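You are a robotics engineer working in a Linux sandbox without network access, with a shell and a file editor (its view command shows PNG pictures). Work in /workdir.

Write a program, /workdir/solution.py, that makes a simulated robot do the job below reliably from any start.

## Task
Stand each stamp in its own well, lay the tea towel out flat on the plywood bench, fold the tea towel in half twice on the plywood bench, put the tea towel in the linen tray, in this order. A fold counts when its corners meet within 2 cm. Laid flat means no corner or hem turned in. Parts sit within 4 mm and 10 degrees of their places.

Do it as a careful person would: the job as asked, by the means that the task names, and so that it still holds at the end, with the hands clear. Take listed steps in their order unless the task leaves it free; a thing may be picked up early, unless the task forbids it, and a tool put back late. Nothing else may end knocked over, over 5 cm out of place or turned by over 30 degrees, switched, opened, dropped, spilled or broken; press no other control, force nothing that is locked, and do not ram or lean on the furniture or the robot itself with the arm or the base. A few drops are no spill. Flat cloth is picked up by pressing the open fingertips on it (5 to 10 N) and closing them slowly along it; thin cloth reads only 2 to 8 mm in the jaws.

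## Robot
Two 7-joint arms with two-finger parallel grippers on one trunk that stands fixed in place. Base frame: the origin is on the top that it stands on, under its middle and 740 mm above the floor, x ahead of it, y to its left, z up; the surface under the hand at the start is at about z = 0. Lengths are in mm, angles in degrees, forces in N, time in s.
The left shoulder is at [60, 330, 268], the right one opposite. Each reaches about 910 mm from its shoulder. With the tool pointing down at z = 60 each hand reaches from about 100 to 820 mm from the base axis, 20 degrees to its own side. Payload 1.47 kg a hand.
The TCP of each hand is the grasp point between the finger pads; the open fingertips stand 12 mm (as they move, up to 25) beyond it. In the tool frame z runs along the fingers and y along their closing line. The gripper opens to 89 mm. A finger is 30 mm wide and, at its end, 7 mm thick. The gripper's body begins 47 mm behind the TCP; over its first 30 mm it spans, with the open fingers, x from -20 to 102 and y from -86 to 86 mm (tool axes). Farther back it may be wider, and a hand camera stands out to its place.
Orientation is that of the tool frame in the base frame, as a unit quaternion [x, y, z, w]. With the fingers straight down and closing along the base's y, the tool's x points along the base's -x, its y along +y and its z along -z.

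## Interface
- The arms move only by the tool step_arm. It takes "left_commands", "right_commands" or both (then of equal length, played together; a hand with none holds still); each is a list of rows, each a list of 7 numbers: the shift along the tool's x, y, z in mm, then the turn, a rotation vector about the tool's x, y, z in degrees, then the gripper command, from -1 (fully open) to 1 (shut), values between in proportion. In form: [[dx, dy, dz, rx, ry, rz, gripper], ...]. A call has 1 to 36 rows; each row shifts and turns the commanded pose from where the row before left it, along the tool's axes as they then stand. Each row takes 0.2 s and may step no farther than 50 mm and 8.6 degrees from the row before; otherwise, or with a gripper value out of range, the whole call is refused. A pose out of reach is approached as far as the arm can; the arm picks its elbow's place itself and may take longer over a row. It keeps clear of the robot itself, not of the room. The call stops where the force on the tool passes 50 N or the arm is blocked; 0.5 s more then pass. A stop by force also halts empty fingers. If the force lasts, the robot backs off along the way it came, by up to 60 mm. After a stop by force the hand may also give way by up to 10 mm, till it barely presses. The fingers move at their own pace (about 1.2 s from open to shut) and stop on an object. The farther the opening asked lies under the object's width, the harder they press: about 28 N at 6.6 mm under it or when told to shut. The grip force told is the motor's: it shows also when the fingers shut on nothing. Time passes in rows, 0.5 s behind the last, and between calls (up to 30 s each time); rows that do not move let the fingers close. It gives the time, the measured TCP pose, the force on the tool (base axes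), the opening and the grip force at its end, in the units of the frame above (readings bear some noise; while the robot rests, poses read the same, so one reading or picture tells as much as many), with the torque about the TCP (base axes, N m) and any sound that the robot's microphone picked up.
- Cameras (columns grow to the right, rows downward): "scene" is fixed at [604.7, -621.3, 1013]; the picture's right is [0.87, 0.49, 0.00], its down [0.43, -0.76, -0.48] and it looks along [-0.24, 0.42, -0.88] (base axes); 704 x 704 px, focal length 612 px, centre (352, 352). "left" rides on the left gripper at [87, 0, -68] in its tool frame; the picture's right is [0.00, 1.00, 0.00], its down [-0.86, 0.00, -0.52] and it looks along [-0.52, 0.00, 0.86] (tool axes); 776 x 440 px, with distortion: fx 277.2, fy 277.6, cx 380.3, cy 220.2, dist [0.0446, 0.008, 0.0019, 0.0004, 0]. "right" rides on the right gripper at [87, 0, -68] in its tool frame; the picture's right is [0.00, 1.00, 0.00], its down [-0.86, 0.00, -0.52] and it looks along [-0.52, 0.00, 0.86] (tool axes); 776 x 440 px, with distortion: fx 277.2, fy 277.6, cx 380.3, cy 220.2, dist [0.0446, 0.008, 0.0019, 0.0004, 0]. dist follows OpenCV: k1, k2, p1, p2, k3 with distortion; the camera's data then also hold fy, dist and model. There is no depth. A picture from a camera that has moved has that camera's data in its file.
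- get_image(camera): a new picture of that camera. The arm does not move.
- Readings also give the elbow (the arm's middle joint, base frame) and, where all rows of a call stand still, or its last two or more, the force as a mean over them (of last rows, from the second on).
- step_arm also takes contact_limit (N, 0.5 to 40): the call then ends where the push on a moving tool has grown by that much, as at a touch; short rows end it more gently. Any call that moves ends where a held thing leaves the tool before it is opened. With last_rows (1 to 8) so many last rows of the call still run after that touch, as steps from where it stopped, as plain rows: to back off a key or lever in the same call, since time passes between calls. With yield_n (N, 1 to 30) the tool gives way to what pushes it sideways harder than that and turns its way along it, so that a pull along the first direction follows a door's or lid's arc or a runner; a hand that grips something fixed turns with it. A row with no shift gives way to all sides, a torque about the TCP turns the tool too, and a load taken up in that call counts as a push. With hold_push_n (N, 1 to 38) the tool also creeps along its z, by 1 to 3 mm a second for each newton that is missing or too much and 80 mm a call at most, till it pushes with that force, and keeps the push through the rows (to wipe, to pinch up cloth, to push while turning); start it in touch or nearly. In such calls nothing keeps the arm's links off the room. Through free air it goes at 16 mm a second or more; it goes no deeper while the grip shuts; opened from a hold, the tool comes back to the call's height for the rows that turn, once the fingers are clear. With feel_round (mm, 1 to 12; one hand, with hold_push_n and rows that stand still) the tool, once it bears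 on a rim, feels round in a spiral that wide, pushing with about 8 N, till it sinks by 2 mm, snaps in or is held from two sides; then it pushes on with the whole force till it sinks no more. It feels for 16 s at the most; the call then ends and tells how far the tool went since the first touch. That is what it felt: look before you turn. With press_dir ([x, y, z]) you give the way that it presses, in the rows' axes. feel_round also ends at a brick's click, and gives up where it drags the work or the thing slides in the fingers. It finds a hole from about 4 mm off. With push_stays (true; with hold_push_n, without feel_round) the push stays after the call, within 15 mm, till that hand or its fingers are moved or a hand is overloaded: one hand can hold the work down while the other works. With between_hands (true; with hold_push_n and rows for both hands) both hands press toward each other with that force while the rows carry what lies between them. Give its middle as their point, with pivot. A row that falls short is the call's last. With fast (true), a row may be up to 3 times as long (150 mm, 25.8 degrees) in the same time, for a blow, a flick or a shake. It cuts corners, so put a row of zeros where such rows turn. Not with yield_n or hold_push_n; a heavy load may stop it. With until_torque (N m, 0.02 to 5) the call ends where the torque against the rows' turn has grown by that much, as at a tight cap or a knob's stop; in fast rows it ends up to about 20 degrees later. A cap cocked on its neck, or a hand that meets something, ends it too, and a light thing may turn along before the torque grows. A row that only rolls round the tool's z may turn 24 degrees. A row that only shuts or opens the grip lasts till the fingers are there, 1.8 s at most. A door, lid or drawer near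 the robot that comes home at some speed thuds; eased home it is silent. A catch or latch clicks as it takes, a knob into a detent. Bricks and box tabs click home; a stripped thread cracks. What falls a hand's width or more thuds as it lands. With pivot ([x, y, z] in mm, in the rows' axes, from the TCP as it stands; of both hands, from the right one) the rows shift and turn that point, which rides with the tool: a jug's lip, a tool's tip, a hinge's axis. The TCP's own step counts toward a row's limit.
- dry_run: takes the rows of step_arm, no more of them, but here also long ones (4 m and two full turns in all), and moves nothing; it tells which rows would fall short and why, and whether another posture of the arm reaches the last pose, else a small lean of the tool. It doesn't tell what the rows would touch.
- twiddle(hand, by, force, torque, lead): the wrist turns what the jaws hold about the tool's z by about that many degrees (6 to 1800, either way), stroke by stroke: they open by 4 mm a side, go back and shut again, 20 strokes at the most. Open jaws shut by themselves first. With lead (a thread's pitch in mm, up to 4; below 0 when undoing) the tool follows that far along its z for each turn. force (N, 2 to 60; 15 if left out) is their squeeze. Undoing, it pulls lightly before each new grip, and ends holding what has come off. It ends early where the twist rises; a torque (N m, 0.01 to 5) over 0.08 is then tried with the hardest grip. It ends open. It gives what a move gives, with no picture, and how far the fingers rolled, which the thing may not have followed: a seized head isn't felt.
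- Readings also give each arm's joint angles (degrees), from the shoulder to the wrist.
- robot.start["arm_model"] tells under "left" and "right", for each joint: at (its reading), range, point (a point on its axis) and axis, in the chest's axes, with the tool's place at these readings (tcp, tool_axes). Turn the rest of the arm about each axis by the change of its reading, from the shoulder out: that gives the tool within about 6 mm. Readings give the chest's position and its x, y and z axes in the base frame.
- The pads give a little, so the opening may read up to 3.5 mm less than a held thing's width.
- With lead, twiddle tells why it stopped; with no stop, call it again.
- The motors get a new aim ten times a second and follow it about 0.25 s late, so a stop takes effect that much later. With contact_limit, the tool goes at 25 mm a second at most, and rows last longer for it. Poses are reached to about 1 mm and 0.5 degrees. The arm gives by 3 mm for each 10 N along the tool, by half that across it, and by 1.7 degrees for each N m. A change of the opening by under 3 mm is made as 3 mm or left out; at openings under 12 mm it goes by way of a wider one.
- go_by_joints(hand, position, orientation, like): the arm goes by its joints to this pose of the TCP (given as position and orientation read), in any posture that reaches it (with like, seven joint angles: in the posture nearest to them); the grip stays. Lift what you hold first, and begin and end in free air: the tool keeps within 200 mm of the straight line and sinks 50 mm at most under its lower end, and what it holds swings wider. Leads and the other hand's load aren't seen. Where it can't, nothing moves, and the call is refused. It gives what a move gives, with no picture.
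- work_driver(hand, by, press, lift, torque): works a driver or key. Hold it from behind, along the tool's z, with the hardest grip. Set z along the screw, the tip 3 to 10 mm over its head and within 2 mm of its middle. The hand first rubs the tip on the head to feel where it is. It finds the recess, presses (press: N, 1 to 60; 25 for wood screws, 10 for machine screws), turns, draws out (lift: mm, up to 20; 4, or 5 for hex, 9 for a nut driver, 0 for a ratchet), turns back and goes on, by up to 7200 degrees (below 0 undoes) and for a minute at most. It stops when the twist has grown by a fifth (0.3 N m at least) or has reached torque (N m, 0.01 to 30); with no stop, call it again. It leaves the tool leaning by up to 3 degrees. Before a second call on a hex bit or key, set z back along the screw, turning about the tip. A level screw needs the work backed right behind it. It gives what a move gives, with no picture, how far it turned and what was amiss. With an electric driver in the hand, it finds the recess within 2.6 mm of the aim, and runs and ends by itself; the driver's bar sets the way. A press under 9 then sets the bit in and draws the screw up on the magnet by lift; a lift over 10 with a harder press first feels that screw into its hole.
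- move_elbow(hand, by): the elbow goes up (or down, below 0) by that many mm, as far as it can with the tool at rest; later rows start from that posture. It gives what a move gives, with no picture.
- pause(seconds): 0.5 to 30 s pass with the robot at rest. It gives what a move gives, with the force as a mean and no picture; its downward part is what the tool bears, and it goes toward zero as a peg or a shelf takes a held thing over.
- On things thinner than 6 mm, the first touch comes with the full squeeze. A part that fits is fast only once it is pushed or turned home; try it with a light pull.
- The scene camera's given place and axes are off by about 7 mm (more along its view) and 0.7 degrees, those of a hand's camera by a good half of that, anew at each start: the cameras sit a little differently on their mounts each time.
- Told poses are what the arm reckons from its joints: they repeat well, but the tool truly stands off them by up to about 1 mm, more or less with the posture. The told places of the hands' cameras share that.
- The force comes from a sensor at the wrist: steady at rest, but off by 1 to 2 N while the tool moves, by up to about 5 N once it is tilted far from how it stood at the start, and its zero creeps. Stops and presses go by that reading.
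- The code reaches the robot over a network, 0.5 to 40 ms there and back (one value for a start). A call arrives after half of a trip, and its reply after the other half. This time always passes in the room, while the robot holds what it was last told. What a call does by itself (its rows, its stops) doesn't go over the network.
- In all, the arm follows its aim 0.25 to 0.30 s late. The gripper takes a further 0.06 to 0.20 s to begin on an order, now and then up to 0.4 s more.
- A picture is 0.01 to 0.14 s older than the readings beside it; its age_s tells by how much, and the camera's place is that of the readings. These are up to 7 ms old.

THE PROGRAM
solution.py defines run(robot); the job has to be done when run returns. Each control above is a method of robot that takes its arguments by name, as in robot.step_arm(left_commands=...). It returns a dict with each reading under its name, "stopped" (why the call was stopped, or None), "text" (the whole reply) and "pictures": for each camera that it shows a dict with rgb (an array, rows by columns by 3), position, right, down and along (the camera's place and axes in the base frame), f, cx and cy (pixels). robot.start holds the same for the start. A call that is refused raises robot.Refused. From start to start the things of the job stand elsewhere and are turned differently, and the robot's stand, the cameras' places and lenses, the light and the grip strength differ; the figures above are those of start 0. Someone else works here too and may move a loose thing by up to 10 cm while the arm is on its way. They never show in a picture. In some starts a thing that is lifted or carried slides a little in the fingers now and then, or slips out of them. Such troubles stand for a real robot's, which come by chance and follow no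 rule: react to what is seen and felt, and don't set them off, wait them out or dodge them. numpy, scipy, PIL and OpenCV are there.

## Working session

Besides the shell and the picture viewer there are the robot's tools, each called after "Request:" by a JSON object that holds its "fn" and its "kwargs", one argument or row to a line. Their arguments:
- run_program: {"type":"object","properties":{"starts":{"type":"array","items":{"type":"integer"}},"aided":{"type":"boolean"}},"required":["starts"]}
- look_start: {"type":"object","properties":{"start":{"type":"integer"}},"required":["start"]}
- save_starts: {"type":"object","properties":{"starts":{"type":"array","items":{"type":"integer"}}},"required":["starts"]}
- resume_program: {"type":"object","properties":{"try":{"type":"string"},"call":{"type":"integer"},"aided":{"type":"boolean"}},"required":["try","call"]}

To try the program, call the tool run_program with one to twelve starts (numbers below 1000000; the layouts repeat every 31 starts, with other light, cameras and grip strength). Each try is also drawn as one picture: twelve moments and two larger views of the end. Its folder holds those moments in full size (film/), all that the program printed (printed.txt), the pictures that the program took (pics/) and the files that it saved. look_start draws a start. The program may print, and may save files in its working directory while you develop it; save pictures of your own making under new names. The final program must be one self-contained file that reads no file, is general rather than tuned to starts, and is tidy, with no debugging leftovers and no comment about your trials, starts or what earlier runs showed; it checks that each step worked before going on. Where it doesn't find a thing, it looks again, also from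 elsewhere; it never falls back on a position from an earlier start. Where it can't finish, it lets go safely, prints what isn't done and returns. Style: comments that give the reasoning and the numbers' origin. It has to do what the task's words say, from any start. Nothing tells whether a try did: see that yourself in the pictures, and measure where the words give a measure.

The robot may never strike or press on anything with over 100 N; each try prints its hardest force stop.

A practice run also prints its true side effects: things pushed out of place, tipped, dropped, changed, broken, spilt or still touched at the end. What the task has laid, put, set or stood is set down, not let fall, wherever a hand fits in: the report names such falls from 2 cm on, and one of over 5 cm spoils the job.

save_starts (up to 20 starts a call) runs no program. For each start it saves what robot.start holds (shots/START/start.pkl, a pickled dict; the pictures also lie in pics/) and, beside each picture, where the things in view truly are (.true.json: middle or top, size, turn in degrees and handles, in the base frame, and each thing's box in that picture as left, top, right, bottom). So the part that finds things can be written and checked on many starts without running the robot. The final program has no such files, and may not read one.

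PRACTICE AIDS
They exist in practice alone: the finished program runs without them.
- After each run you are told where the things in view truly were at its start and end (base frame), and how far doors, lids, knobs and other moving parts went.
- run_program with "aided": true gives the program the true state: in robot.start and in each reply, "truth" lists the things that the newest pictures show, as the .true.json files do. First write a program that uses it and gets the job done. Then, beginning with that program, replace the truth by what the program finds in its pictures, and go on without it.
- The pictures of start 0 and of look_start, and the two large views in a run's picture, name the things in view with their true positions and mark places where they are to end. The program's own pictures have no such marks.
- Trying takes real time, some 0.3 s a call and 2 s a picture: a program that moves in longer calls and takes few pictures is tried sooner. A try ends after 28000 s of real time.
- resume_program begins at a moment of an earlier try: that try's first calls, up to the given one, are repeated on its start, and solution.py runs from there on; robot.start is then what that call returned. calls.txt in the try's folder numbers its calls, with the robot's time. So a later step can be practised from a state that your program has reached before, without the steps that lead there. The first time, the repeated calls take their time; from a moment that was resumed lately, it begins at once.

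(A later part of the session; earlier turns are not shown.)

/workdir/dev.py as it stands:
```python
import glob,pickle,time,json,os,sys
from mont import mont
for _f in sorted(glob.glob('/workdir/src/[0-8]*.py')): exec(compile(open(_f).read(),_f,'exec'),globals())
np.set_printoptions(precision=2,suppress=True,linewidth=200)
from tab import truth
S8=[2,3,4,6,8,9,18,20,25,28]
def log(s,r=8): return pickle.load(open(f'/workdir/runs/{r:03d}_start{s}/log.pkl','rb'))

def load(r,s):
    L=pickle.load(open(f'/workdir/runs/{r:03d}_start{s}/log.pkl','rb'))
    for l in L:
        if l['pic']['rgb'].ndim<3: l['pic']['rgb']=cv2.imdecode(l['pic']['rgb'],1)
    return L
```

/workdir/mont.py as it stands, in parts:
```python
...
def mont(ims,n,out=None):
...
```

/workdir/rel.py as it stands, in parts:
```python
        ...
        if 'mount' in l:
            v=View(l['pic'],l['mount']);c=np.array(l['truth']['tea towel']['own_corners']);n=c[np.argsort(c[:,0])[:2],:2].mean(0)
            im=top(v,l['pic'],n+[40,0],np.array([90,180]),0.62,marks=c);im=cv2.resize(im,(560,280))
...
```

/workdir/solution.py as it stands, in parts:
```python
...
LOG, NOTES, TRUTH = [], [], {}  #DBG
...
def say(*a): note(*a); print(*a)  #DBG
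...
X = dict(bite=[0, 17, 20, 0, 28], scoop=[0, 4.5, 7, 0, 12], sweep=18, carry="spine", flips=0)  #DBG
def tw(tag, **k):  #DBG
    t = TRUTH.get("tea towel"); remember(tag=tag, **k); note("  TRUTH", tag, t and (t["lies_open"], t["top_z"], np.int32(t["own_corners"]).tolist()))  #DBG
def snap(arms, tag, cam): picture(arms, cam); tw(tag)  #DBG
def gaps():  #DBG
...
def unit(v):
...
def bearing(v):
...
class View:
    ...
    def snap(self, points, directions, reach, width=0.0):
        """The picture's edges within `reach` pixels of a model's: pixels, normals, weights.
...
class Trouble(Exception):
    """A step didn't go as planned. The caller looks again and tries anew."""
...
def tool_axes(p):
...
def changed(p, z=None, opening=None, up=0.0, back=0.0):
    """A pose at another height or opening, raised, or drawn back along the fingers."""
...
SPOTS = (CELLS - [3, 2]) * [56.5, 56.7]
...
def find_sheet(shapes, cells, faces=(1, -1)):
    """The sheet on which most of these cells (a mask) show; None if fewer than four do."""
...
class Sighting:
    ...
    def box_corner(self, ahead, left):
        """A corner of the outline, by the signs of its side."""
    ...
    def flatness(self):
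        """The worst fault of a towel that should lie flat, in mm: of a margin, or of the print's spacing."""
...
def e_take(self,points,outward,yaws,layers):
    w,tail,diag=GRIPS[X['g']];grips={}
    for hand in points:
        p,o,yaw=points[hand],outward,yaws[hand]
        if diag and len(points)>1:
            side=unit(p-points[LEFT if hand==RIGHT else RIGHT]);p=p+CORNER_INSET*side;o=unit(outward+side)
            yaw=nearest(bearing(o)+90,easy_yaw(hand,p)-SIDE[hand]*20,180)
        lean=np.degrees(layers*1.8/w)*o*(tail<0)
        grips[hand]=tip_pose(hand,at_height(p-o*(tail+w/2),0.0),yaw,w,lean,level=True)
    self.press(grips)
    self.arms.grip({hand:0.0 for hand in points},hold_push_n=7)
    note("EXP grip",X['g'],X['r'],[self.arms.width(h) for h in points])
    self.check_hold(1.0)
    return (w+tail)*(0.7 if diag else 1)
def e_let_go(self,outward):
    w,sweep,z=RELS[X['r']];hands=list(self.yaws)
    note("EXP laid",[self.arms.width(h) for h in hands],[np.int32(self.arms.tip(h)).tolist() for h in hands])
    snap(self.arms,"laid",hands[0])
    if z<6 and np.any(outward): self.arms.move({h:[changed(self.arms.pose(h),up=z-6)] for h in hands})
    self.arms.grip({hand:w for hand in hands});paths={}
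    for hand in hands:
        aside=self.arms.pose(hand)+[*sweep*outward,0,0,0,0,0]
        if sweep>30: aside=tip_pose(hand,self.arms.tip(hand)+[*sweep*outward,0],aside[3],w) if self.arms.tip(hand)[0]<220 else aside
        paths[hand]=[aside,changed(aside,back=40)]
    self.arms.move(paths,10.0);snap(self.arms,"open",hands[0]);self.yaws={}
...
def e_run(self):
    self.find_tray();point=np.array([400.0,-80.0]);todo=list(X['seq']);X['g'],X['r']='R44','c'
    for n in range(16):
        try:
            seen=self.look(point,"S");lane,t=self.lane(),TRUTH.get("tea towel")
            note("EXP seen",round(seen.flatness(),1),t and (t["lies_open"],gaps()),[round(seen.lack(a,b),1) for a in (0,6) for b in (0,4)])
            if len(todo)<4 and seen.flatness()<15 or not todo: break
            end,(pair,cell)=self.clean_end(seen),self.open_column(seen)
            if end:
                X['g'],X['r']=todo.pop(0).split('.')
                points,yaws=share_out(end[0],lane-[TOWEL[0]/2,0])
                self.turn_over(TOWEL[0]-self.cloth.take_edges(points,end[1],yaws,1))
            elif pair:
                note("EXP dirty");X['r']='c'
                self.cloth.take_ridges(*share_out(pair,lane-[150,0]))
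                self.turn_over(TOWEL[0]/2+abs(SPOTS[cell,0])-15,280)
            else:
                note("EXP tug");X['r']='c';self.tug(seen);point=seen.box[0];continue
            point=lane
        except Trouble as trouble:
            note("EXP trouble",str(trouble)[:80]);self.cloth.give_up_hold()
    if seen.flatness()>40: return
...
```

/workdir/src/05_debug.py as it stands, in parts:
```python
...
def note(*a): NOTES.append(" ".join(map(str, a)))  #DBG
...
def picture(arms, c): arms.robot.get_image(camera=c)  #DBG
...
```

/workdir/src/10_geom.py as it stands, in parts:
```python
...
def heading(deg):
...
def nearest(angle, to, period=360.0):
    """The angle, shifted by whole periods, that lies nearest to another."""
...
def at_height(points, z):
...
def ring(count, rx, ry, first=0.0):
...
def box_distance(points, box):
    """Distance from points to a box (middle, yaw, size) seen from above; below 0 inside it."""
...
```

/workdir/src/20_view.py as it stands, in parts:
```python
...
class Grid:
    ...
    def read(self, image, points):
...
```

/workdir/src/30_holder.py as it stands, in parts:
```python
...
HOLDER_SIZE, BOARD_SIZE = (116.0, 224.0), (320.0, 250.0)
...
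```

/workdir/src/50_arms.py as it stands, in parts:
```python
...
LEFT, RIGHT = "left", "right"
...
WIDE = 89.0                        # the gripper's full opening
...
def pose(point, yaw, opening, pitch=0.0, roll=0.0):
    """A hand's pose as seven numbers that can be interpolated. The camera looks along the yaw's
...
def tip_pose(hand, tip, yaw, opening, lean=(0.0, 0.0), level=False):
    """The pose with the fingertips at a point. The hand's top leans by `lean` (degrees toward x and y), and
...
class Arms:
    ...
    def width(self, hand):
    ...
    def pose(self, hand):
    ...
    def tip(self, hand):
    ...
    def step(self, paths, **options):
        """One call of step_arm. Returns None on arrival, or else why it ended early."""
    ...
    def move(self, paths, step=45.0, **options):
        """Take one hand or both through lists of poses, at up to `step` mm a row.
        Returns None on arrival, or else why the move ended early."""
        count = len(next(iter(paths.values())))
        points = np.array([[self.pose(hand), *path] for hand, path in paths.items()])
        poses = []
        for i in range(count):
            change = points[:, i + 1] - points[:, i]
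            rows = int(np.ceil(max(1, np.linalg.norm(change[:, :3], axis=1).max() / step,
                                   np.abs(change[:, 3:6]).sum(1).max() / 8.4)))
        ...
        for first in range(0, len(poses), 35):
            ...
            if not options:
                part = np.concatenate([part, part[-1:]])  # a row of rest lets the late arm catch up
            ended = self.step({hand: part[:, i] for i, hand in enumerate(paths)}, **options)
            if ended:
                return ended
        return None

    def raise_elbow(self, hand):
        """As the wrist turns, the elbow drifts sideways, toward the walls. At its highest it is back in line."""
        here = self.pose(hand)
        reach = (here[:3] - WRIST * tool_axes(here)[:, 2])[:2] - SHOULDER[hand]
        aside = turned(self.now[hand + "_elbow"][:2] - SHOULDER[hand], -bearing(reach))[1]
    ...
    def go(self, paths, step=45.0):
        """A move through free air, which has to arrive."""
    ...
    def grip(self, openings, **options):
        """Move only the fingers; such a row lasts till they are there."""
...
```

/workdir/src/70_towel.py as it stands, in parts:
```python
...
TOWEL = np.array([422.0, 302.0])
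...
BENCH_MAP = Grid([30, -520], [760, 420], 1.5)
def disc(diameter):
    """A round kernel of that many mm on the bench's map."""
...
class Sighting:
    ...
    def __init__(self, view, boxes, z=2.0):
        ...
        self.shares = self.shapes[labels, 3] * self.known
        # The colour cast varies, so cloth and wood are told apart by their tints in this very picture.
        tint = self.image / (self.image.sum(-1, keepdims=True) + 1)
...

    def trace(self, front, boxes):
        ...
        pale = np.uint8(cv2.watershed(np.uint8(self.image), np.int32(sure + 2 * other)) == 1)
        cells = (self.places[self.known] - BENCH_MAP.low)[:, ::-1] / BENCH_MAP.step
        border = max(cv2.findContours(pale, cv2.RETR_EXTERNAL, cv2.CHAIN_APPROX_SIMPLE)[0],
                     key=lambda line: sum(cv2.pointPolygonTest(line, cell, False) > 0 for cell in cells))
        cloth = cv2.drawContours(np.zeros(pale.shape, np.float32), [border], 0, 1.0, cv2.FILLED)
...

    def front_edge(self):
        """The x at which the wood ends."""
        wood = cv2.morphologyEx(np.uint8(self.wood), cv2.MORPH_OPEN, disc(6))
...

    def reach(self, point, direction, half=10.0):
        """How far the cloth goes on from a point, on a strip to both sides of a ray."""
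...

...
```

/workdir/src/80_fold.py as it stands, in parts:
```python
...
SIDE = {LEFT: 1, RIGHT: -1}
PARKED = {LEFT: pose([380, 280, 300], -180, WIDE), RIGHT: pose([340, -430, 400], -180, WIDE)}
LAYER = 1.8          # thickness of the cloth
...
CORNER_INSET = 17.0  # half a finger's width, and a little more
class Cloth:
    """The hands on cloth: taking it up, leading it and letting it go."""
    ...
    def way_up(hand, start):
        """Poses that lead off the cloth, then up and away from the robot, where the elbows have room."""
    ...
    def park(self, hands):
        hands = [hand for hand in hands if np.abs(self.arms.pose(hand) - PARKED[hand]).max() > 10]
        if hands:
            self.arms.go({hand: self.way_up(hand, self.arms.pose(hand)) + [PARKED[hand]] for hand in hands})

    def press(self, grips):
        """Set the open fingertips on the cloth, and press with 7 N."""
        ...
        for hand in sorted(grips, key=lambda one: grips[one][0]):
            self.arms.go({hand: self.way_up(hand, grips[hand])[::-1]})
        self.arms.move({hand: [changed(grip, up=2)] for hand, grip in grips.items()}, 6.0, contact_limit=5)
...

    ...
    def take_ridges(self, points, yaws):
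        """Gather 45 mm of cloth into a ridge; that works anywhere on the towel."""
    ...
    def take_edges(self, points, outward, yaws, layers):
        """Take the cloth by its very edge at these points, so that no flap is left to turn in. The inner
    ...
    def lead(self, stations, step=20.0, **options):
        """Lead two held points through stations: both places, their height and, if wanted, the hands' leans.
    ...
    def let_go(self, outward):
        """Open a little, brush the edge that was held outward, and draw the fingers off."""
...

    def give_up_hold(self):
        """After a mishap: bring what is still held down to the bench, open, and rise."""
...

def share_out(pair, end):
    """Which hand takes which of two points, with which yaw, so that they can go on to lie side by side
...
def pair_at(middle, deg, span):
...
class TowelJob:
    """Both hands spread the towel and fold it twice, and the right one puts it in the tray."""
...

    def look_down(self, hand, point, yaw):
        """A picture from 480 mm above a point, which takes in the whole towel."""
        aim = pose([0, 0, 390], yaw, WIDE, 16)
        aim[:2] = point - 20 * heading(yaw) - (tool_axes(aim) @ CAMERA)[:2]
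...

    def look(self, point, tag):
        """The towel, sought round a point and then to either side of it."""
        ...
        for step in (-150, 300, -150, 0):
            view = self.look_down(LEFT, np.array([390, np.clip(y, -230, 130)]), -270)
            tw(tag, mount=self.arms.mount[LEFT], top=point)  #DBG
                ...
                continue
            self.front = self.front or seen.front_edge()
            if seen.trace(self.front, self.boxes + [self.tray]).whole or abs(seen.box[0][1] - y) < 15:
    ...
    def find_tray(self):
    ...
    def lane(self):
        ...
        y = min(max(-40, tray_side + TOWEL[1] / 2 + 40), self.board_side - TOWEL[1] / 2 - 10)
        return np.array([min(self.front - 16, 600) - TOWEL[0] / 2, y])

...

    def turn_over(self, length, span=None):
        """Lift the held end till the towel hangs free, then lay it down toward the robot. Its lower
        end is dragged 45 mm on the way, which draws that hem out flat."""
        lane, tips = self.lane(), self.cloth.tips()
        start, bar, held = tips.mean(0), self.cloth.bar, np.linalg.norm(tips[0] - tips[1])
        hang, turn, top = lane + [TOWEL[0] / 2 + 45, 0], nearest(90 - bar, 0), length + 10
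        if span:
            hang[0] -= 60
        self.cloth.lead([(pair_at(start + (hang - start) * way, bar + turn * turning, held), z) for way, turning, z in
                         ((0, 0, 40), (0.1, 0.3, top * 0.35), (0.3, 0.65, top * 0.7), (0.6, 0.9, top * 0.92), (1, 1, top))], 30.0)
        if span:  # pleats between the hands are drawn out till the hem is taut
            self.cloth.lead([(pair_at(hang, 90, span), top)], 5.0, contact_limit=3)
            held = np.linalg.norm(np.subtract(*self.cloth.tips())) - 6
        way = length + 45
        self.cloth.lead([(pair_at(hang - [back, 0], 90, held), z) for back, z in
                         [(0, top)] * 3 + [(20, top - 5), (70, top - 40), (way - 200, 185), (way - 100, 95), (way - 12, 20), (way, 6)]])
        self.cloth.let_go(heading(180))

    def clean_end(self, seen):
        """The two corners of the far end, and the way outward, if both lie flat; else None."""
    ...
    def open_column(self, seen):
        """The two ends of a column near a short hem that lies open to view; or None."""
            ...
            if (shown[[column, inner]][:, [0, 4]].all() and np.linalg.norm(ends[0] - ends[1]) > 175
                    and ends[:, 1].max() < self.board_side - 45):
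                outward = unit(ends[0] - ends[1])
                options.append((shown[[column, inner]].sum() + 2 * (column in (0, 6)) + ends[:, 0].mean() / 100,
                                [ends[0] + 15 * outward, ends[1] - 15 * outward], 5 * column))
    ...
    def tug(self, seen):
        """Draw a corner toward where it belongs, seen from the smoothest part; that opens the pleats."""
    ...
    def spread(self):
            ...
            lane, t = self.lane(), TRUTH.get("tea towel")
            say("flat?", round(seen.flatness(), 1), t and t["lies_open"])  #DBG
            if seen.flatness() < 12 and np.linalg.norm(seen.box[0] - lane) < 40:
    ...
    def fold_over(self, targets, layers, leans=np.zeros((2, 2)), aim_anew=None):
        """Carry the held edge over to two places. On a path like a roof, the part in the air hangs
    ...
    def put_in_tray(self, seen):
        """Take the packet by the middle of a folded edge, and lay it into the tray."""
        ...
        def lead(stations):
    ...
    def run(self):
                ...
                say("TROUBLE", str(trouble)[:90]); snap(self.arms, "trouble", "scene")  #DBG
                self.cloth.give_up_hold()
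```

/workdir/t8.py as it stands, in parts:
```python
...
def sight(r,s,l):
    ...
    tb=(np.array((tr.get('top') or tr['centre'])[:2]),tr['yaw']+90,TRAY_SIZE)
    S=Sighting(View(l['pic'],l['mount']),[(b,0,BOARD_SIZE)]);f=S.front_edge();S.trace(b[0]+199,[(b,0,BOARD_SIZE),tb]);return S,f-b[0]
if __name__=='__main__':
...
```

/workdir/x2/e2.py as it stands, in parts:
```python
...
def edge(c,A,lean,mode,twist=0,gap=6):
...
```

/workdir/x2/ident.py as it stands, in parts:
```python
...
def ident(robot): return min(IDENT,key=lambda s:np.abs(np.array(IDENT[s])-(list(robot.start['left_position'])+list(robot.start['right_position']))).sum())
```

View /workdir/v/a.jpg

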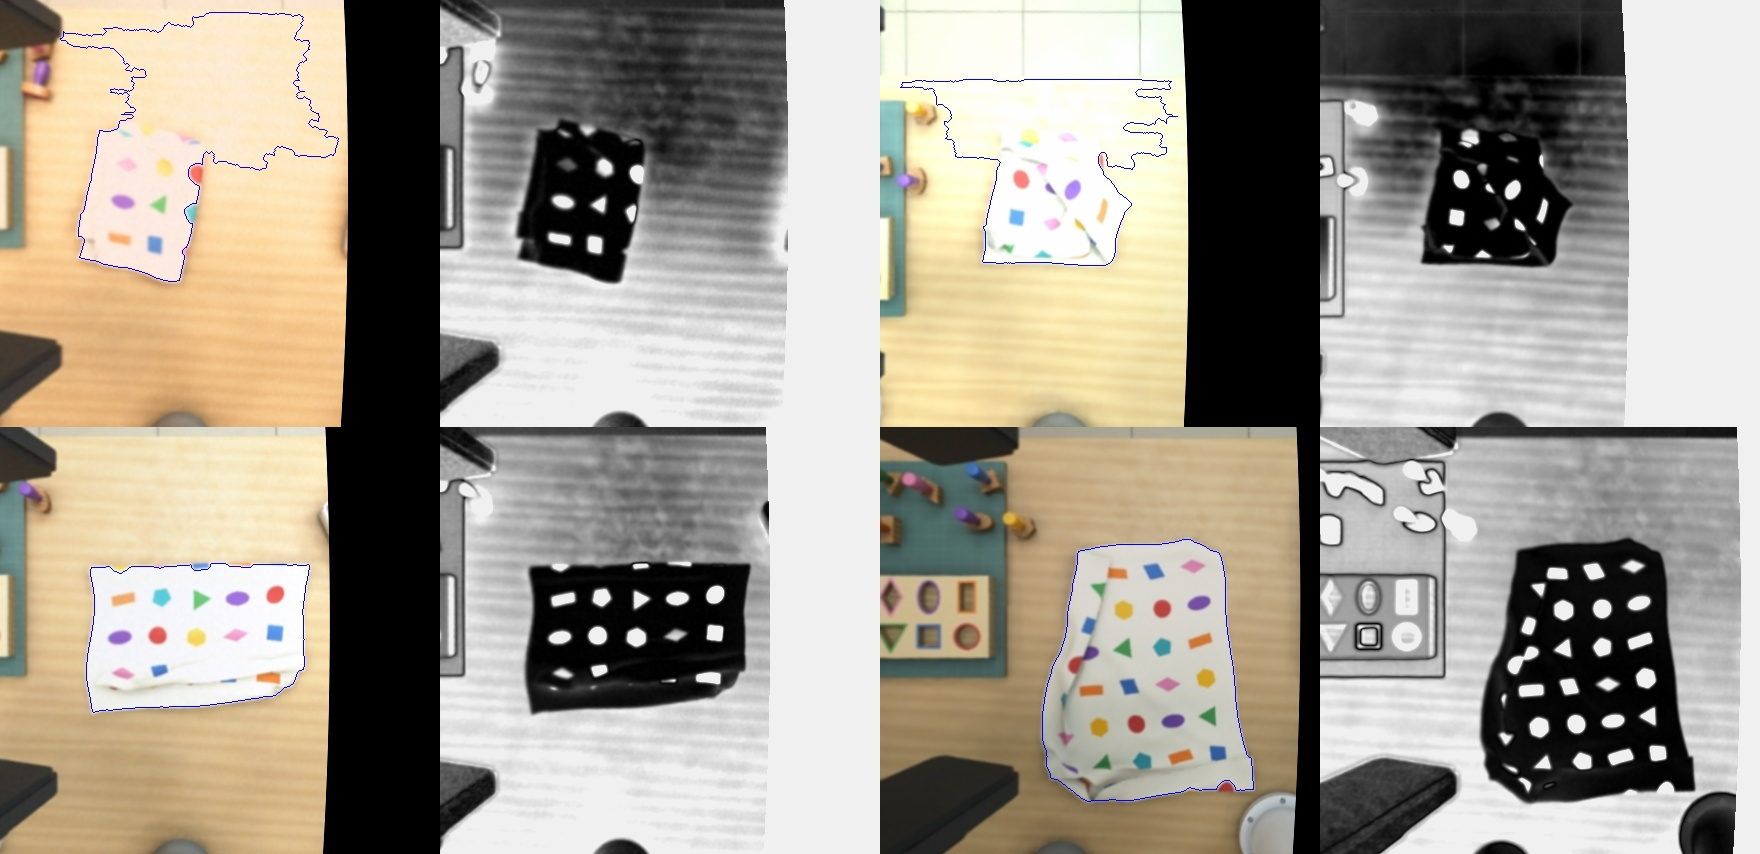

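```bash
cd /workdir && grep -n -A1 "^2[6-8]\b" runs/015_start26/calls.txt | cut -c1-300 | head; grep -B8 -m1 "EXP trouble the left arm" runs/015_start26/notes.txt | cut -c1-240 | head -5; cat > t9.py <<'E'
# outline score over logged looks
from t8 import *
import os
if not os.path.exists('/tmp/looks.pkl'):
    A=[]
    for r,S in ((15,[0,1,5,18,22,26,30,16,15,7,17,23]),(14,[0,5,18,22])):
        for s in S:
            L=[l for l in load(r,s) if 'mount' in l and l['tag']!='apex' and 'tea towel' in l['truth']]
            A+=[(r,s,i,dict(pic=l['pic'],mount=l['mount'],t=l['truth']['tea towel'])) for i,l in enumerate(L) if i%3==0 or l['tag'][0]=='F']
    pickle.dump(A,open('/tmp/looks.pkl','wb'))
A=pickle.load(open('/tmp/looks.pkl','rb'));res=[];ims=[]
for r,s,i,l in A:
    try: S,f=sight(r,s,l)
    except Trouble: continue
    e=S.cloth.sum()*2.25/422/302-l['t']['lies_open']
    im=np.uint8(S.image[...,::-1]).copy();cv2.drawContours(im,cv2.findContours(np.uint8(S.cloth),0,2)[0],-1,(255,0,0),1)
    im=im[::-1,::-1][40:,120:520].copy();cv2.putText(im,f'{r} {s} {i} {e:.2f} f{f:.0f}',(3,14),0,.6,(0,0,255),2)
    res.append((e,f,np.median(S.image[S.wood],0)[1],im))
e=np.array([x[0] for x in res]);print(len(e),np.percentile(e,[0,5,25,50,75,95,100]),'front',np.percentile([x[1] for x in res],[0,5,10,50,90,100]))
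m=np.median(e);res.sort(key=lambda x:-abs(x[0]-m));mont([cv2.resize(x[3],None,fx=.65,fy=.65) for x in res[:12]],6,'v/a.jpg')
E
time python3 t9.py
```

```text
26:26 69.0 s get_image
27:27 69.9 s move_elbow
28:28 74.7 s step_arm
29-29 86.7 s step_arm
     t 60.0 #22 l[526.7, -151.4, 54.2, -178.1, 0.0, -0.0] w45.3 F[0.2, 0.0, -0.2] E[265, 166, 407] 
     t 62.2 #23 l[527.5, -151.4, 27.1, -178.1, 0.2, -0.1] w45.3 F[0.2, 0.0, 0.6] E[270, 161, 395] r[273.1, -159.1, 26.1, -178.2, -0.2, -0.0] w45.3 F[-0.2, 0.2, 2.8] E[30, -288, 561] stopped in row 5 (right hand): the force on the tool chang
     t 63.4 #24 l[528.2, -152.5, 26.1, -177.9, 0.5, -0.1] w45.5 F[-0.2, 0.6, 6.4] E[269, 160, 394] r[273.7, -160.0, 25.5, -178.2, -0.3, 0.2] w45.5 F[-1.3, -0.9, 6.8] E[32, -287, 560] 
     t 69.0 #25 l[529.9, -152.5, 27.8, -177.9, 0.3, -0.1] w2.8 F[1.3, 1.1, 6.7] E[270, 160, 393] r[274.5, -158.8, 27.0, -178.1, 0.3, 0.3] w3.9 F[0.4, -1.3, 10.3] E[29, -287, 560] 
     pic 7 left
99 [-0.43 -0.03  0.03  0.05  0.06  0.28  0.57] front [-223.   -23.7  138.3  198.5  201.   353. ]
real	1m8.770s
user	1m15.645s
sys	0m6.552s
```

View /workdir/v/a.jpg

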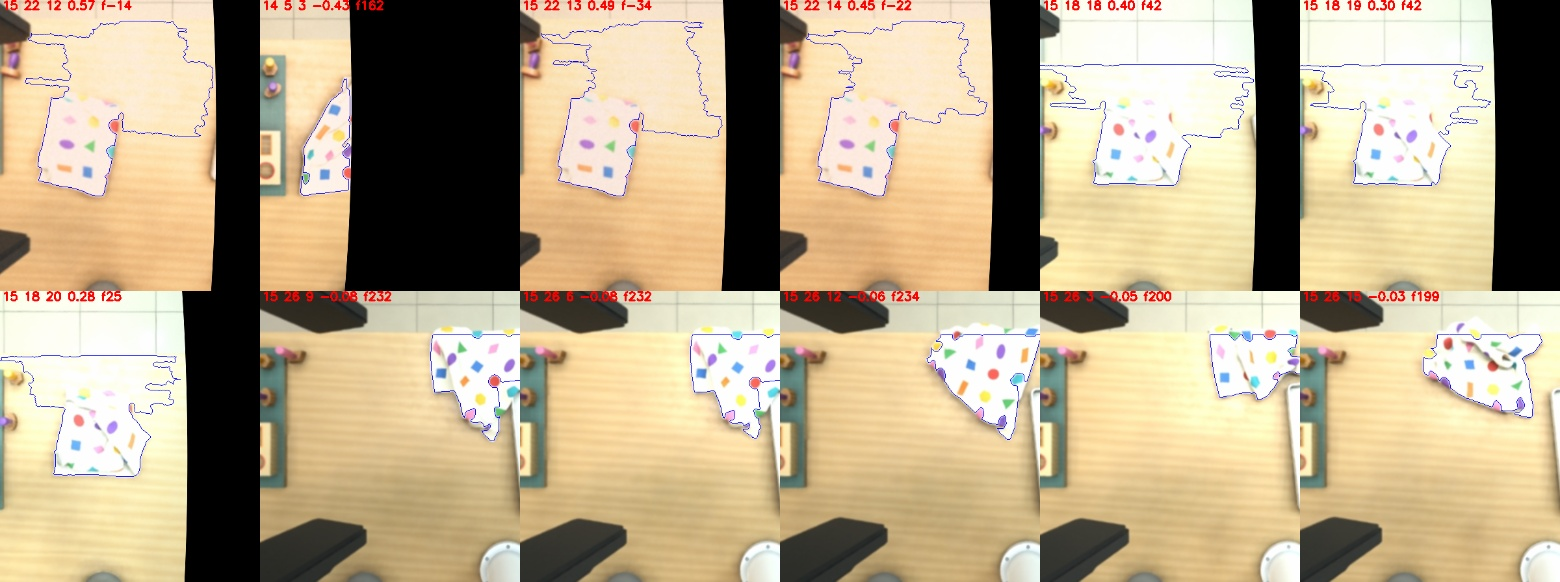

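```bash
cd /workdir && python3 - <<'E'
p='src/70_towel.py';s=open(p).read()
a=s.index("        # The colour cast varies");b=s.index("        cells = (self.places[self.known]")
s=s[:a]+'''        # The colour cast varies, so tints are measured from the cloth's own in this very picture.
        tint = self.image / (self.image.sum(-1, keepdims=True) + 1)
        tint -= np.median(BENCH_MAP.read(tint, self.places[self.known, None] + ring(8, 24, 24)), (0, 1))
        self.tinge, self.warmth = np.linalg.norm(tint, axis=-1), tint @ [1, 0, -1]

    def trace(self, front, boxes):
        """The towel's outline: the pale patch round the print, short of the bench's front edge."""
        light = self.image.max(-1)
        other = self.hidden | (BENCH_MAP.xy[..., 0] > front - 4) | (light < 0.45 * np.median(light[~self.hidden]))
        for box in boxes:
            other |= box_distance(BENCH_MAP.xy, box) < 2
        away = np.min([np.linalg.norm(BENCH_MAP.xy - place, axis=-1) for place in self.places[self.known]], 0)
        # Sheen makes the wood pale in places, so each part of the hem is held against the wood next to it.
        bare = np.float32((away > 70) & ~other)
        wood, weight = (cv2.GaussianBlur(np.float32(part), (0, 0), 16) for part in (self.tinge * bare, bare))
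        woodiness = self.tinge / np.maximum(wood / (weight + 1e-6), 0.012)
        other |= (woodiness > 0.65) | (away > 100)
        sure = cv2.morphologyEx(np.uint8((woodiness < 0.25) & (away < 70) & ~other), cv2.MORPH_OPEN, disc(7))
        # Between the sure parts, the sharpest edge decides.
        pale = np.uint8(cv2.watershed(np.uint8(self.image), np.int32(sure + 2 * other)) == 1)
'''+s[b:]
a=s.index('        """The x at which the wood ends."""');b=s.index("    def reach(")
s=s[:a]+'''        """The x at which the wood's warm tint drops most, all along the bench."""
        warmth = self.warmth[:, ~self.hidden[BENCH_MAP.xy[:, 0, 0] > 450].any(0)]
        drop = np.percentile(cv2.blur(warmth[:-6] - warmth[6:], (1, 5)), 60, axis=1)
        ahead = BENCH_MAP.xy[3:-3, 0, 0]
        return float(ahead[(drop * (ahead > 450)).argmax()])

'''+s[b:]
open(p,'w').write(s)
E
sed -i 's/np.median(S.image\[S.wood\],0)\[1\]/0/' t9.py; time python3 t9.py
```

```text
99 [-0.46 -0.08  0.01  0.04  0.06  0.07  0.08] front [ -4.5  179.35 198.   199.5  202.1  206.  ]
real	2m8.187s
user	1m39.076s
sys	0m42.079s
```

View /workdir/v/a.jpg

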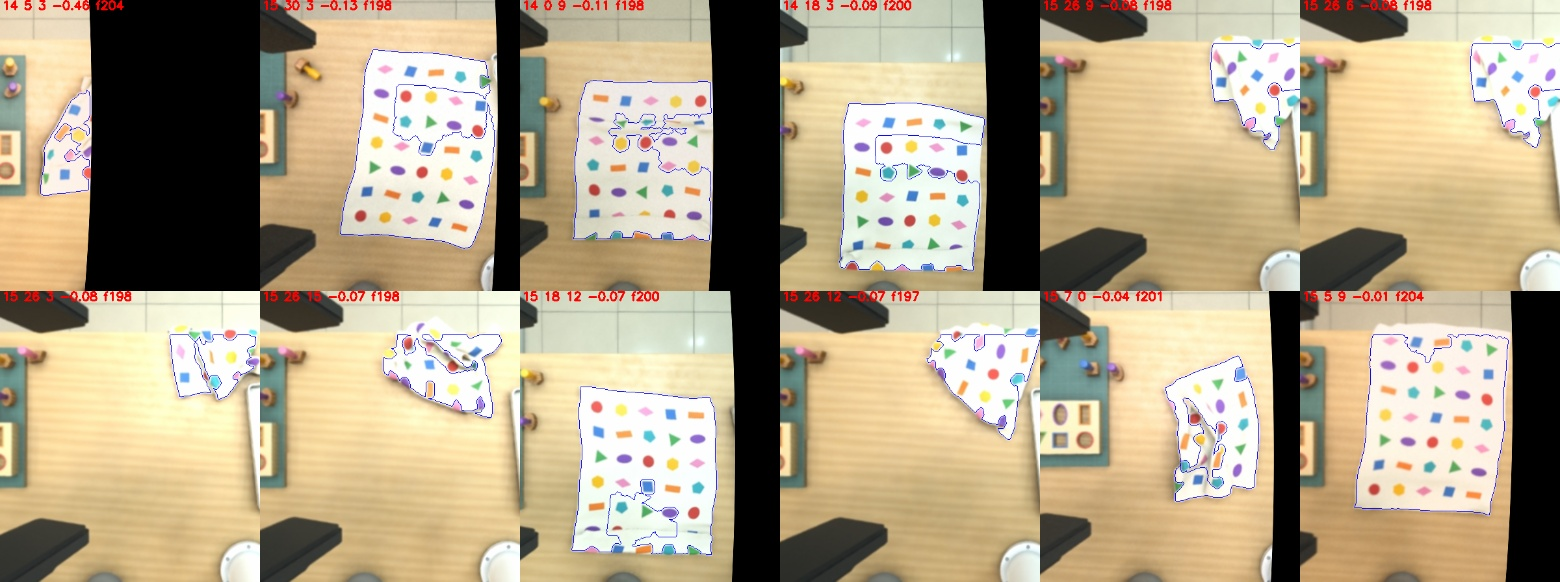

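```bash
cd /workdir && python3 - <<'E'
p='src/70_towel.py';s=open(p).read()
s=s.replace("""        away = np.min([np.linalg.norm(BENCH_MAP.xy - place, axis=-1) for place in self.places[self.known]], 0)
""","""        cells = (self.places[self.known] - BENCH_MAP.low) / BENCH_MAP.step
        blank = np.ones(light.shape, np.uint8)
        blank[tuple(np.int32(cells).T)] = 0
        away = cv2.distanceTransform(blank, cv2.DIST_L2, 5) * BENCH_MAP.step  # from the nearest shape
""")
s=s.replace("""        woodiness = self.tinge / np.maximum(wood / (weight + 1e-6), 0.012)
""","""        woodiness = self.tinge / np.maximum((wood + 0.002 * np.median(self.tinge[bare > 0])) / (weight + 0.002), 0.012)
""")
s=s.replace("""        cells = (self.places[self.known] - BENCH_MAP.low)[:, ::-1] / BENCH_MAP.step
""","").replace("cv2.pointPolygonTest(line, cell, False)","cv2.pointPolygonTest(line, cell[::-1].copy(), False)")
s=s.replace("def front_edge(self):","def front_edge(self, beyond):").replace("(ahead > 450)","(ahead > beyond)").replace("> 450].any(0)","> beyond].any(0)")
open(p,'w').write(s)
s=open('t8.py').read().replace("S.front_edge()","S.front_edge(b[0]+135)");open('t8.py','w').write(s)

p='src/50_arms.py';s=open(p).read()
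s=s.replace("""            ended = self.step({hand: part[:, i] for i, hand in enumerate(paths)}, **options)
            if ended:
""","""            ended = self.step({hand: part[:, i] for i, hand in enumerate(paths)}, **options)
            if ended and not self.now["stopped"]:  # an arm that only lagged gets there with a second call
                note("     short", self.now["text"][:200].replace("\\n", " "))  #DBG
                here = np.array([self.pose(hand) for hand in paths])
                part = part[np.abs(part - here)[..., :6].sum((1, 2)).argmin():]
                ended = self.step({hand: part[:, i] for i, hand in enumerate(paths)}, **options)
            if ended:
""")
open(p,'w').write(s)

p='src/80_fold.py';s=open(p).read()
s=s.replace("PARKED = {LEFT: pose([380, 280, 300], -180, WIDE), RIGHT: pose([340, -430, 400], -180, WIDE)}",
 "PARKED = {LEFT: pose([400, 220, 300], -240, WIDE), RIGHT: pose([380, -430, 380], -200, WIDE)}")
s=s.replace("""        hands = [hand for hand in hands if np.abs(self.arms.pose(hand) - PARKED[hand]).max() > 10]
        if hands:
            self.arms.go({hand: self.way_up(hand, self.arms.pose(hand)) + [PARKED[hand]] for hand in hands})
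""","""        \"\"\"Out of the way; one after the other where one stands ahead of the other.\"\"\"
        ways = {hand: self.way_up(hand, self.arms.pose(hand)) + [PARKED[hand]] for hand in hands
                if np.abs(self.arms.pose(hand) - PARKED[hand]).max() > 10}
        if len(ways) > 1 and self.tips()[0, 1] - self.tips()[1, 1] > 180:
            return self.arms.go(ways)
        for hand in sorted(ways, key=lambda one: -ways[one][0][0]):
            self.arms.go({hand: ways[hand]})
""")
s=s.replace("seen.front_edge()","seen.front_edge(self.boxes[0][0][0] + BOARD_SIZE[0] / 2 + 10)")
s=s.replace("return np.array([min(self.front - 16, 600) - TOWEL[0] / 2, y])","return np.array([self.front - 26 - TOWEL[0] / 2, y])")
a=s.index("    def turn_over(");b=s.index("    def clean_end(")
s=s[:a]+'''    def turn_over(self, length, span=None):
        """Lift the held end till the towel hangs free, and draw it back onto the bench over the front
        edge. A hem that would curl under catches on that edge and is stripped out flat."""
        lane, tips = self.lane(), self.cloth.tips()
        start, bar, held = tips.mean(0), self.cloth.bar, np.linalg.norm(tips[0] - tips[1])
        edge, turn, top = np.array([self.front, lane[1]]), nearest(90 - bar, 0), length + 10
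        self.cloth.lead([(pair_at(start + (edge - [40, 0] - start) * way, bar + turn * turning, held), z) for way, turning, z in
                         ((0, 0, 40), (0.1, 0.3, top * 0.35), (0.3, 0.65, top * 0.7), (0.6, 0.9, top * 0.92), (1, 1, top))], 30.0)
        if span:  # pleats between the hands are drawn out till the hem is taut
            self.cloth.lead([(pair_at(edge - [40, 0], 90, span), top)], 5.0, contact_limit=3)
            held = np.linalg.norm(np.subtract(*self.cloth.tips())) - 6
        way = length + self.front - lane[0] - TOWEL[0] / 2
        self.cloth.lead([(pair_at(edge - [back, 0], 90, held), z) for back, z in
                         ((-30, top), (-30, top - 5), (-30, top - 75), (80, top - 130), (way - 130, 70), (way - 40, 16), (way, 6))])
        self.cloth.let_go(heading(180))

'''+s[b:]
s=s.replace("ends[:, 1].max() < self.board_side - 45","ends[:, 1].max() < self.board_side - 15")
s=s.replace(" + 2 * (column in (0, 6)) + ends[:, 0].mean() / 100"," + ends[:, 0].mean() / 100")
a=s.index("    def give_up_hold(");b=s.index("        if hands:\n            self.arms.grip({hand: 40.0")
s=s[:a]+'''    def give_up_hold(self, place):
        """After a mishap: draw what is still held down onto the bench at a place, open, and rise."""
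        hands = list(self.yaws)
        tips = np.array([self.arms.tip(hand) for hand in hands])
        if any(self.arms.width(hand) > 1 for hand in hands) and tips[:, 2].max() > 55:
            ends = at_height(tips[:, :2] - tips[:, :2].mean(0) + place, 25.0)
            self.arms.move({hand: [tip_pose(hand, tip + (end - tip) * share + [0, 0, up], self.arms.pose(hand)[3], 0.0)
                                   for share, up in ((0.5, 40), (1, 0))] for hand, tip, end in zip(hands, tips, ends)}, 20.0)
'''+s[b:]
s=s.replace("self.cloth.give_up_hold()","self.cloth.give_up_hold(self.lane() - [120, 0])")
s=s.replace("""    def look_down(self, hand, point, yaw):
        \"\"\"A picture from 480 mm above a point, which takes in the whole towel.\"\"\"
        aim = pose([0, 0, 390], yaw, WIDE, 16)""","""    def look_down(self, hand, point, yaw, height=480.0):
        \"\"\"A picture from above a point; at 480 mm it takes in the whole towel.\"\"\"
        aim = pose([0, 0, height - 90], yaw, WIDE, 16)""")
s=s.replace("def look(self, point, tag):","def look(self, point, tag, ahead=390.0, height=480.0):")
s=s.replace("np.array([390, np.clip(y, -230, 130)]), -270)","np.array([ahead, np.clip(y, -230, 130)]), -270, height)")
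s=s.replace("""            self.arms.go({hand: self.way_up(hand, grips[hand])[::-1]})""","""            self.arms.go({hand: self.way_up(hand, grips[hand])[::-1]})""")
open(p,'w').write(s)
E
grep -n "BOARD_SIZE =\|BOARD_SIZE," src/*.py | head -3; time python3 t9.py
```

```text
src/30_holder.py:15:HOLDER_SIZE, BOARD_SIZE = (116.0, 224.0), (320.0, 250.0)
99 [-0.43 -0.04  0.01  0.04  0.06  0.07  0.08] front [178.  197.9 198.  199.5 202.1 206. ]
real	0m40.991s
user	0m49.285s
sys	0m4.554s
```

```bash
cd /workdir && sed -i 's/return np.array(\[self.front - 26 - TOWEL\[0\] \/ 2, y\])/return np.array([min(self.front - 26, 575) - TOWEL[0] \/ 2, y])/' src/80_fold.py && cat > x2/e4.py <<'E'

def e_take(self,points,outward,yaws,layers):
    w,tail=X['w'],-4;grips={}
    for hand in points:
        p,o,yaw=points[hand],outward,yaws[hand]
        if X.get('along'):
            grips[hand]=tip_pose(hand,at_height(p-o*3,0.0),nearest(bearing(o),-180,180),w,level=True)
        else: grips[hand]=tip_pose(hand,at_height(p-o*(tail+w/2),0.0),yaw,w,np.degrees(min(layers,3)*1.8/w)*o,level=True)
    self.press(grips)
    self.arms.grip({hand:0.0 for hand in points},hold_push_n=7)
    note("EXP grip",X['name'],[self.arms.width(h) for h in points])
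    self.check_hold(1.0)
    return 18 if X.get('along') else w-18
def e_let_go(self,outward):
    w,sweep,z=X['rel'];hands=list(self.yaws)
    note("EXP laid",[self.arms.width(h) for h in hands],[np.int32(self.arms.tip(h)).tolist() for h in hands])
    self.laid={h:(self.arms.tip(h)[:2],self.yaws[h]) for h in hands}
    snap(self.arms,"laid",hands[0])
    if z and np.any(outward): self.arms.move({h:[changed(self.arms.pose(h),up=z)] for h in hands})
    lift={h:abs(tool_axes(self.arms.pose(h))[2,1])*w/2 for h in hands}
    self.arms.step({h:[changed(self.arms.pose(h),opening=w*k/5,up=lift[h]*k/5*X.get('comp',0)) for k in (1,2,3,4,5,5,5)] for h in hands});paths={}
    for hand in hands:
        aside=self.arms.pose(hand)+[*sweep*outward,0,0,0,0,0]
        paths[hand]=[aside,changed(aside,up=30)]
    self.arms.move(paths,10.0);snap(self.arms,"open",hands[0]);self.yaws={}
def iron(self,outward,force,rows):
    A=self.arms;g={h:tip_pose(h,at_height(p-outward*15,0.0),y,3,level=True) for h,(p,y) in self.laid.items()}
    A.go({h:[changed(g[h],up=40),changed(g[h],up=15)] for h in g});A.move({h:[changed(g[h],up=1)] for h in g},6.0,contact_limit=4)
    A.step({h:[A.pose(h)]*3 for h in g},hold_push_n=4)
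    A.step({h:[changed(A.pose(h),opening=o)+[*outward*o/2,0,0,0,0,0] for o in (6,12,18,24,30,36,38,38,38)] for h in g},hold_push_n=4)
    A.step({h:[A.pose(h)]*rows for h in g},hold_push_n=force);snap(A,"iron",LEFT)
    A.move({h:[changed(A.pose(h),up=35)] for h in g},12.0);note("EXP iron",force,rows);snap(A,"ironed",LEFT)
def check_hold(self,least):
    snap(self.arms,"pinched",list(self.yaws)[0])
    if min(self.arms.width(h) for h in self.yaws)<least: raise Trouble("no hold")
Cloth.take_edges=e_take;Cloth.let_go=e_let_go;Cloth.check_hold=check_hold
CY=dict(c17=dict(w=38,inset=17),c45=dict(w=38,inset=45),i17=dict(w=38,inset=17,iron=1),al=dict(w=40,inset=36,along=1,rel=(36,22,0)),c32=dict(w=38,inset=32))
def setup(name,**k):
    global CORNER_INSET
    X.update(dict(along=0,iron=0,rel=(26,18,0),comp=0),name=name);X.update(k);CORNER_INSET=X.get('inset',17)
def fold_near(self,seen):
    far,near=(np.array([seen.box_corner(a,l) for l in (1,-1)]) for a in (1,-1))
    bar=bearing(near[0]-near[1]);inward=np.outer([-1,1],heading(bar))*CORNER_INSET
    bite=self.cloth.take_edges(dict(zip(SIDE,near+inward)),heading(bar+90),{LEFT:nearest(bar,-270),RIGHT:nearest(bar+180,-90)},1) if 0 else self.cloth.take_edges(dict(zip(SIDE,near+inward)),heading(bar+90),{LEFT:nearest(bar,-270),RIGHT:nearest(bar,-270)},1)
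    along=unit((far-near).mean(0));note("EXP aim",far.tolist())
    self.fold_over(pair_at(far.mean(0)-along*bite,bearing(far[0]-far[1]),np.linalg.norm(np.subtract(*self.cloth.tips()))),1,np.array([along*X['lean']]*2))
def fold_far(self,seen):
    far,near=(np.array([seen.box_corner(a,l) for l in (1,-1)]) for a in (1,-1))
    bar=bearing(far[0]-far[1]);inward=np.outer([-1,1],heading(bar))*CORNER_INSET
    bite=self.cloth.take_edges(dict(zip(SIDE,far+inward)),heading(bar-90),{LEFT:nearest(bar,-270),RIGHT:nearest(bar,-270)},1)
    along=unit((far-near).mean(0));drag=along*max(265-near[:,0].mean(),0)
    self.cloth.lead([(self.cloth.tips()+drag*share,8) for share in (0,1)],12.0);snap(self.arms,"dragged",LEFT)
    c=np.array(TRUTH['tea towel']['own_corners'])[:,:2];near=np.array([c[np.linalg.norm(c-p-drag,axis=1).argmin()] for p in near])
    self.fold_over(pair_at(near.mean(0)+along*bite,bearing(near[0]-near[1]),np.linalg.norm(np.subtract(*self.cloth.tips()))),1)
def fold2(self,seen,cornerend):
    right,left=(np.array([seen.box_corner(a,s) for a in (1,-1)]) for s in (-1,1))
    bar=bearing(right[0]-right[1]);ins=np.array([CORNER_INSET,20] if cornerend==0 else [20,CORNER_INSET])
    bite=self.cloth.take_edges(dict(zip(SIDE,right+np.outer([-1,1]*ins,heading(bar)))),heading(bar-90),{LEFT:nearest(bar+180,-180),RIGHT:nearest(bar,0)},2)
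    across=unit((left-right).mean(0));span=np.linalg.norm(np.subtract(*self.cloth.tips()));d=unit(left[0]-left[1])
    mid=left[cornerend]+d*(ins[cornerend]+span/2)*[-1,1][cornerend]
    self.fold_over(pair_at(mid-across*bite,bearing(d),span),2,np.array([[8.0,0.0],[-6.0,-18.0]]))
def e_run(self):
    self.find_tray();point=np.array([400.0,-80.0]);todo=list(X['seq']);setup('dirty',rel=(30,0,0))
    for n in range(8):
        try:
            seen=self.look(point,"S");lane,t=self.lane(),TRUTH.get("tea towel");sh=find_sheet(seen.shapes,np.ones(35,bool))
            note("EXP seen",round(seen.flatness(),1),t and (t["lies_open"],gaps()),sh and (sh.face,round(sh.yaw)),lane,self.front)
            if not todo: break
            setup(todo[0],**CY[todo[0]]);end,(pair,cell)=self.clean_end(seen),self.open_column(seen)
            if end:
                todo.pop(0);points,yaws=share_out(end[0],lane-[TOWEL[0]/2,0])
                self.turn_over(TOWEL[0]-self.cloth.take_edges(points,end[1],yaws,1))
                if X['iron']: iron(self.cloth,heading(180),5,3);iron(self.cloth,heading(180),20,35)
            elif pair:
                note("EXP dirty",cell);setup('dirty',rel=(30,0,0))
                self.cloth.take_ridges(*share_out(pair,lane-[150,0]))
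                self.turn_over(TOWEL[0]/2+abs(SPOTS[cell,0])-10,280)
            else:
                note("EXP tug");setup('tug',rel=(30,0,0));self.tug(seen);point=seen.box[0];continue
            point=lane
        except Trouble as trouble:
            note("EXP trouble",str(trouble)[:80]);self.cloth.give_up_hold(self.lane()-[120,0])
    if seen.known.sum()<32: return
    try:
        d,ins,w,rel,lean=X['f1'];setup('F1%s%d'%(d,ins),inset=ins,w=w,rel=rel,lean=lean,comp=1);(fold_far if d=='far' else fold_near)(self,seen)
        seen=self.look(self.lane(),"F1",520,420);say("EXP F1",np.int32(seen.box[2]),gaps())
        ins,w,rel=X['f2'];setup('F2_%d'%ins,inset=ins,w=w,rel=rel,comp=0);fold2(self,seen,int(d=='far'))
        seen=self.look(self.lane()+[0,70],"F2",540,380);say("EXP F2",np.int32(seen.box[2]),gaps())
        X['carry'],w=X['t'];setup('T'+X['carry'],w=w,rel=(30,0,0));self.put_in_tray(seen)
        self.cloth.park([LEFT,RIGHT]);self.look_down(RIGHT,self.tray[0],-90);tw("T",top=self.tray[0]);say("EXP T",gaps())
    except Trouble as trouble:
        say("EXP trouble",str(trouble)[:80]);snap(self.arms,"trouble","scene");self.cloth.give_up_hold(self.lane())
TowelJob.run=e_run
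E
cat > mk.py <<'E'
import subprocess,py_compile
def mk(exp,V):
    open('/workdir/solution.py','w').write(subprocess.getoutput(f'cat /workdir/src/*.py /workdir/x2/ident.py {exp}')+'\nVAR=%r\n'%V);py_compile.compile('/workdir/solution.py',doraise=True)
E
python3 - <<'E'
from mk import mk
L=[0,1,5,18,22,26,30,16,15,7,17,23];V={}
seqs=[['i17'],['c45'],['al','c45'],['c32'],['i17','c45'],['al']]
f1=[('far',17,38,(30,30,-2),0),('near',45,38,(30,20,-2),20),('far',45,38,(30,30,-2),0),('near',17,38,(30,20,-2),20)]
f2=[(17,46,(30,30,-3)),(45,46,(30,30,-3)),(32,40,(30,30,-3))]
for i,l in enumerate(L): V[l]=dict(seq=seqs[i%6],f1=f1[i%4],f2=f2[i%3],t=[('spine',50),('short',50),('spine',64)][i//2%3])
mk('x2/e4.py',V)
E
grep -n "X\[" src/80_fold.py | cut -c1-120
```

```text
61:        bite, scoop = X["bite"][layers], X["scoop"][layers]
99:            aside = self.arms.pose(hand) + [*X["sweep"] * outward, 0, 0, 0, 0, 0]
273:                X["flips"] -= 1  #DBG
274:                if X["flips"] < 0:  #DBG
349:        way = -90 if X["carry"] == "spine" else 0
```

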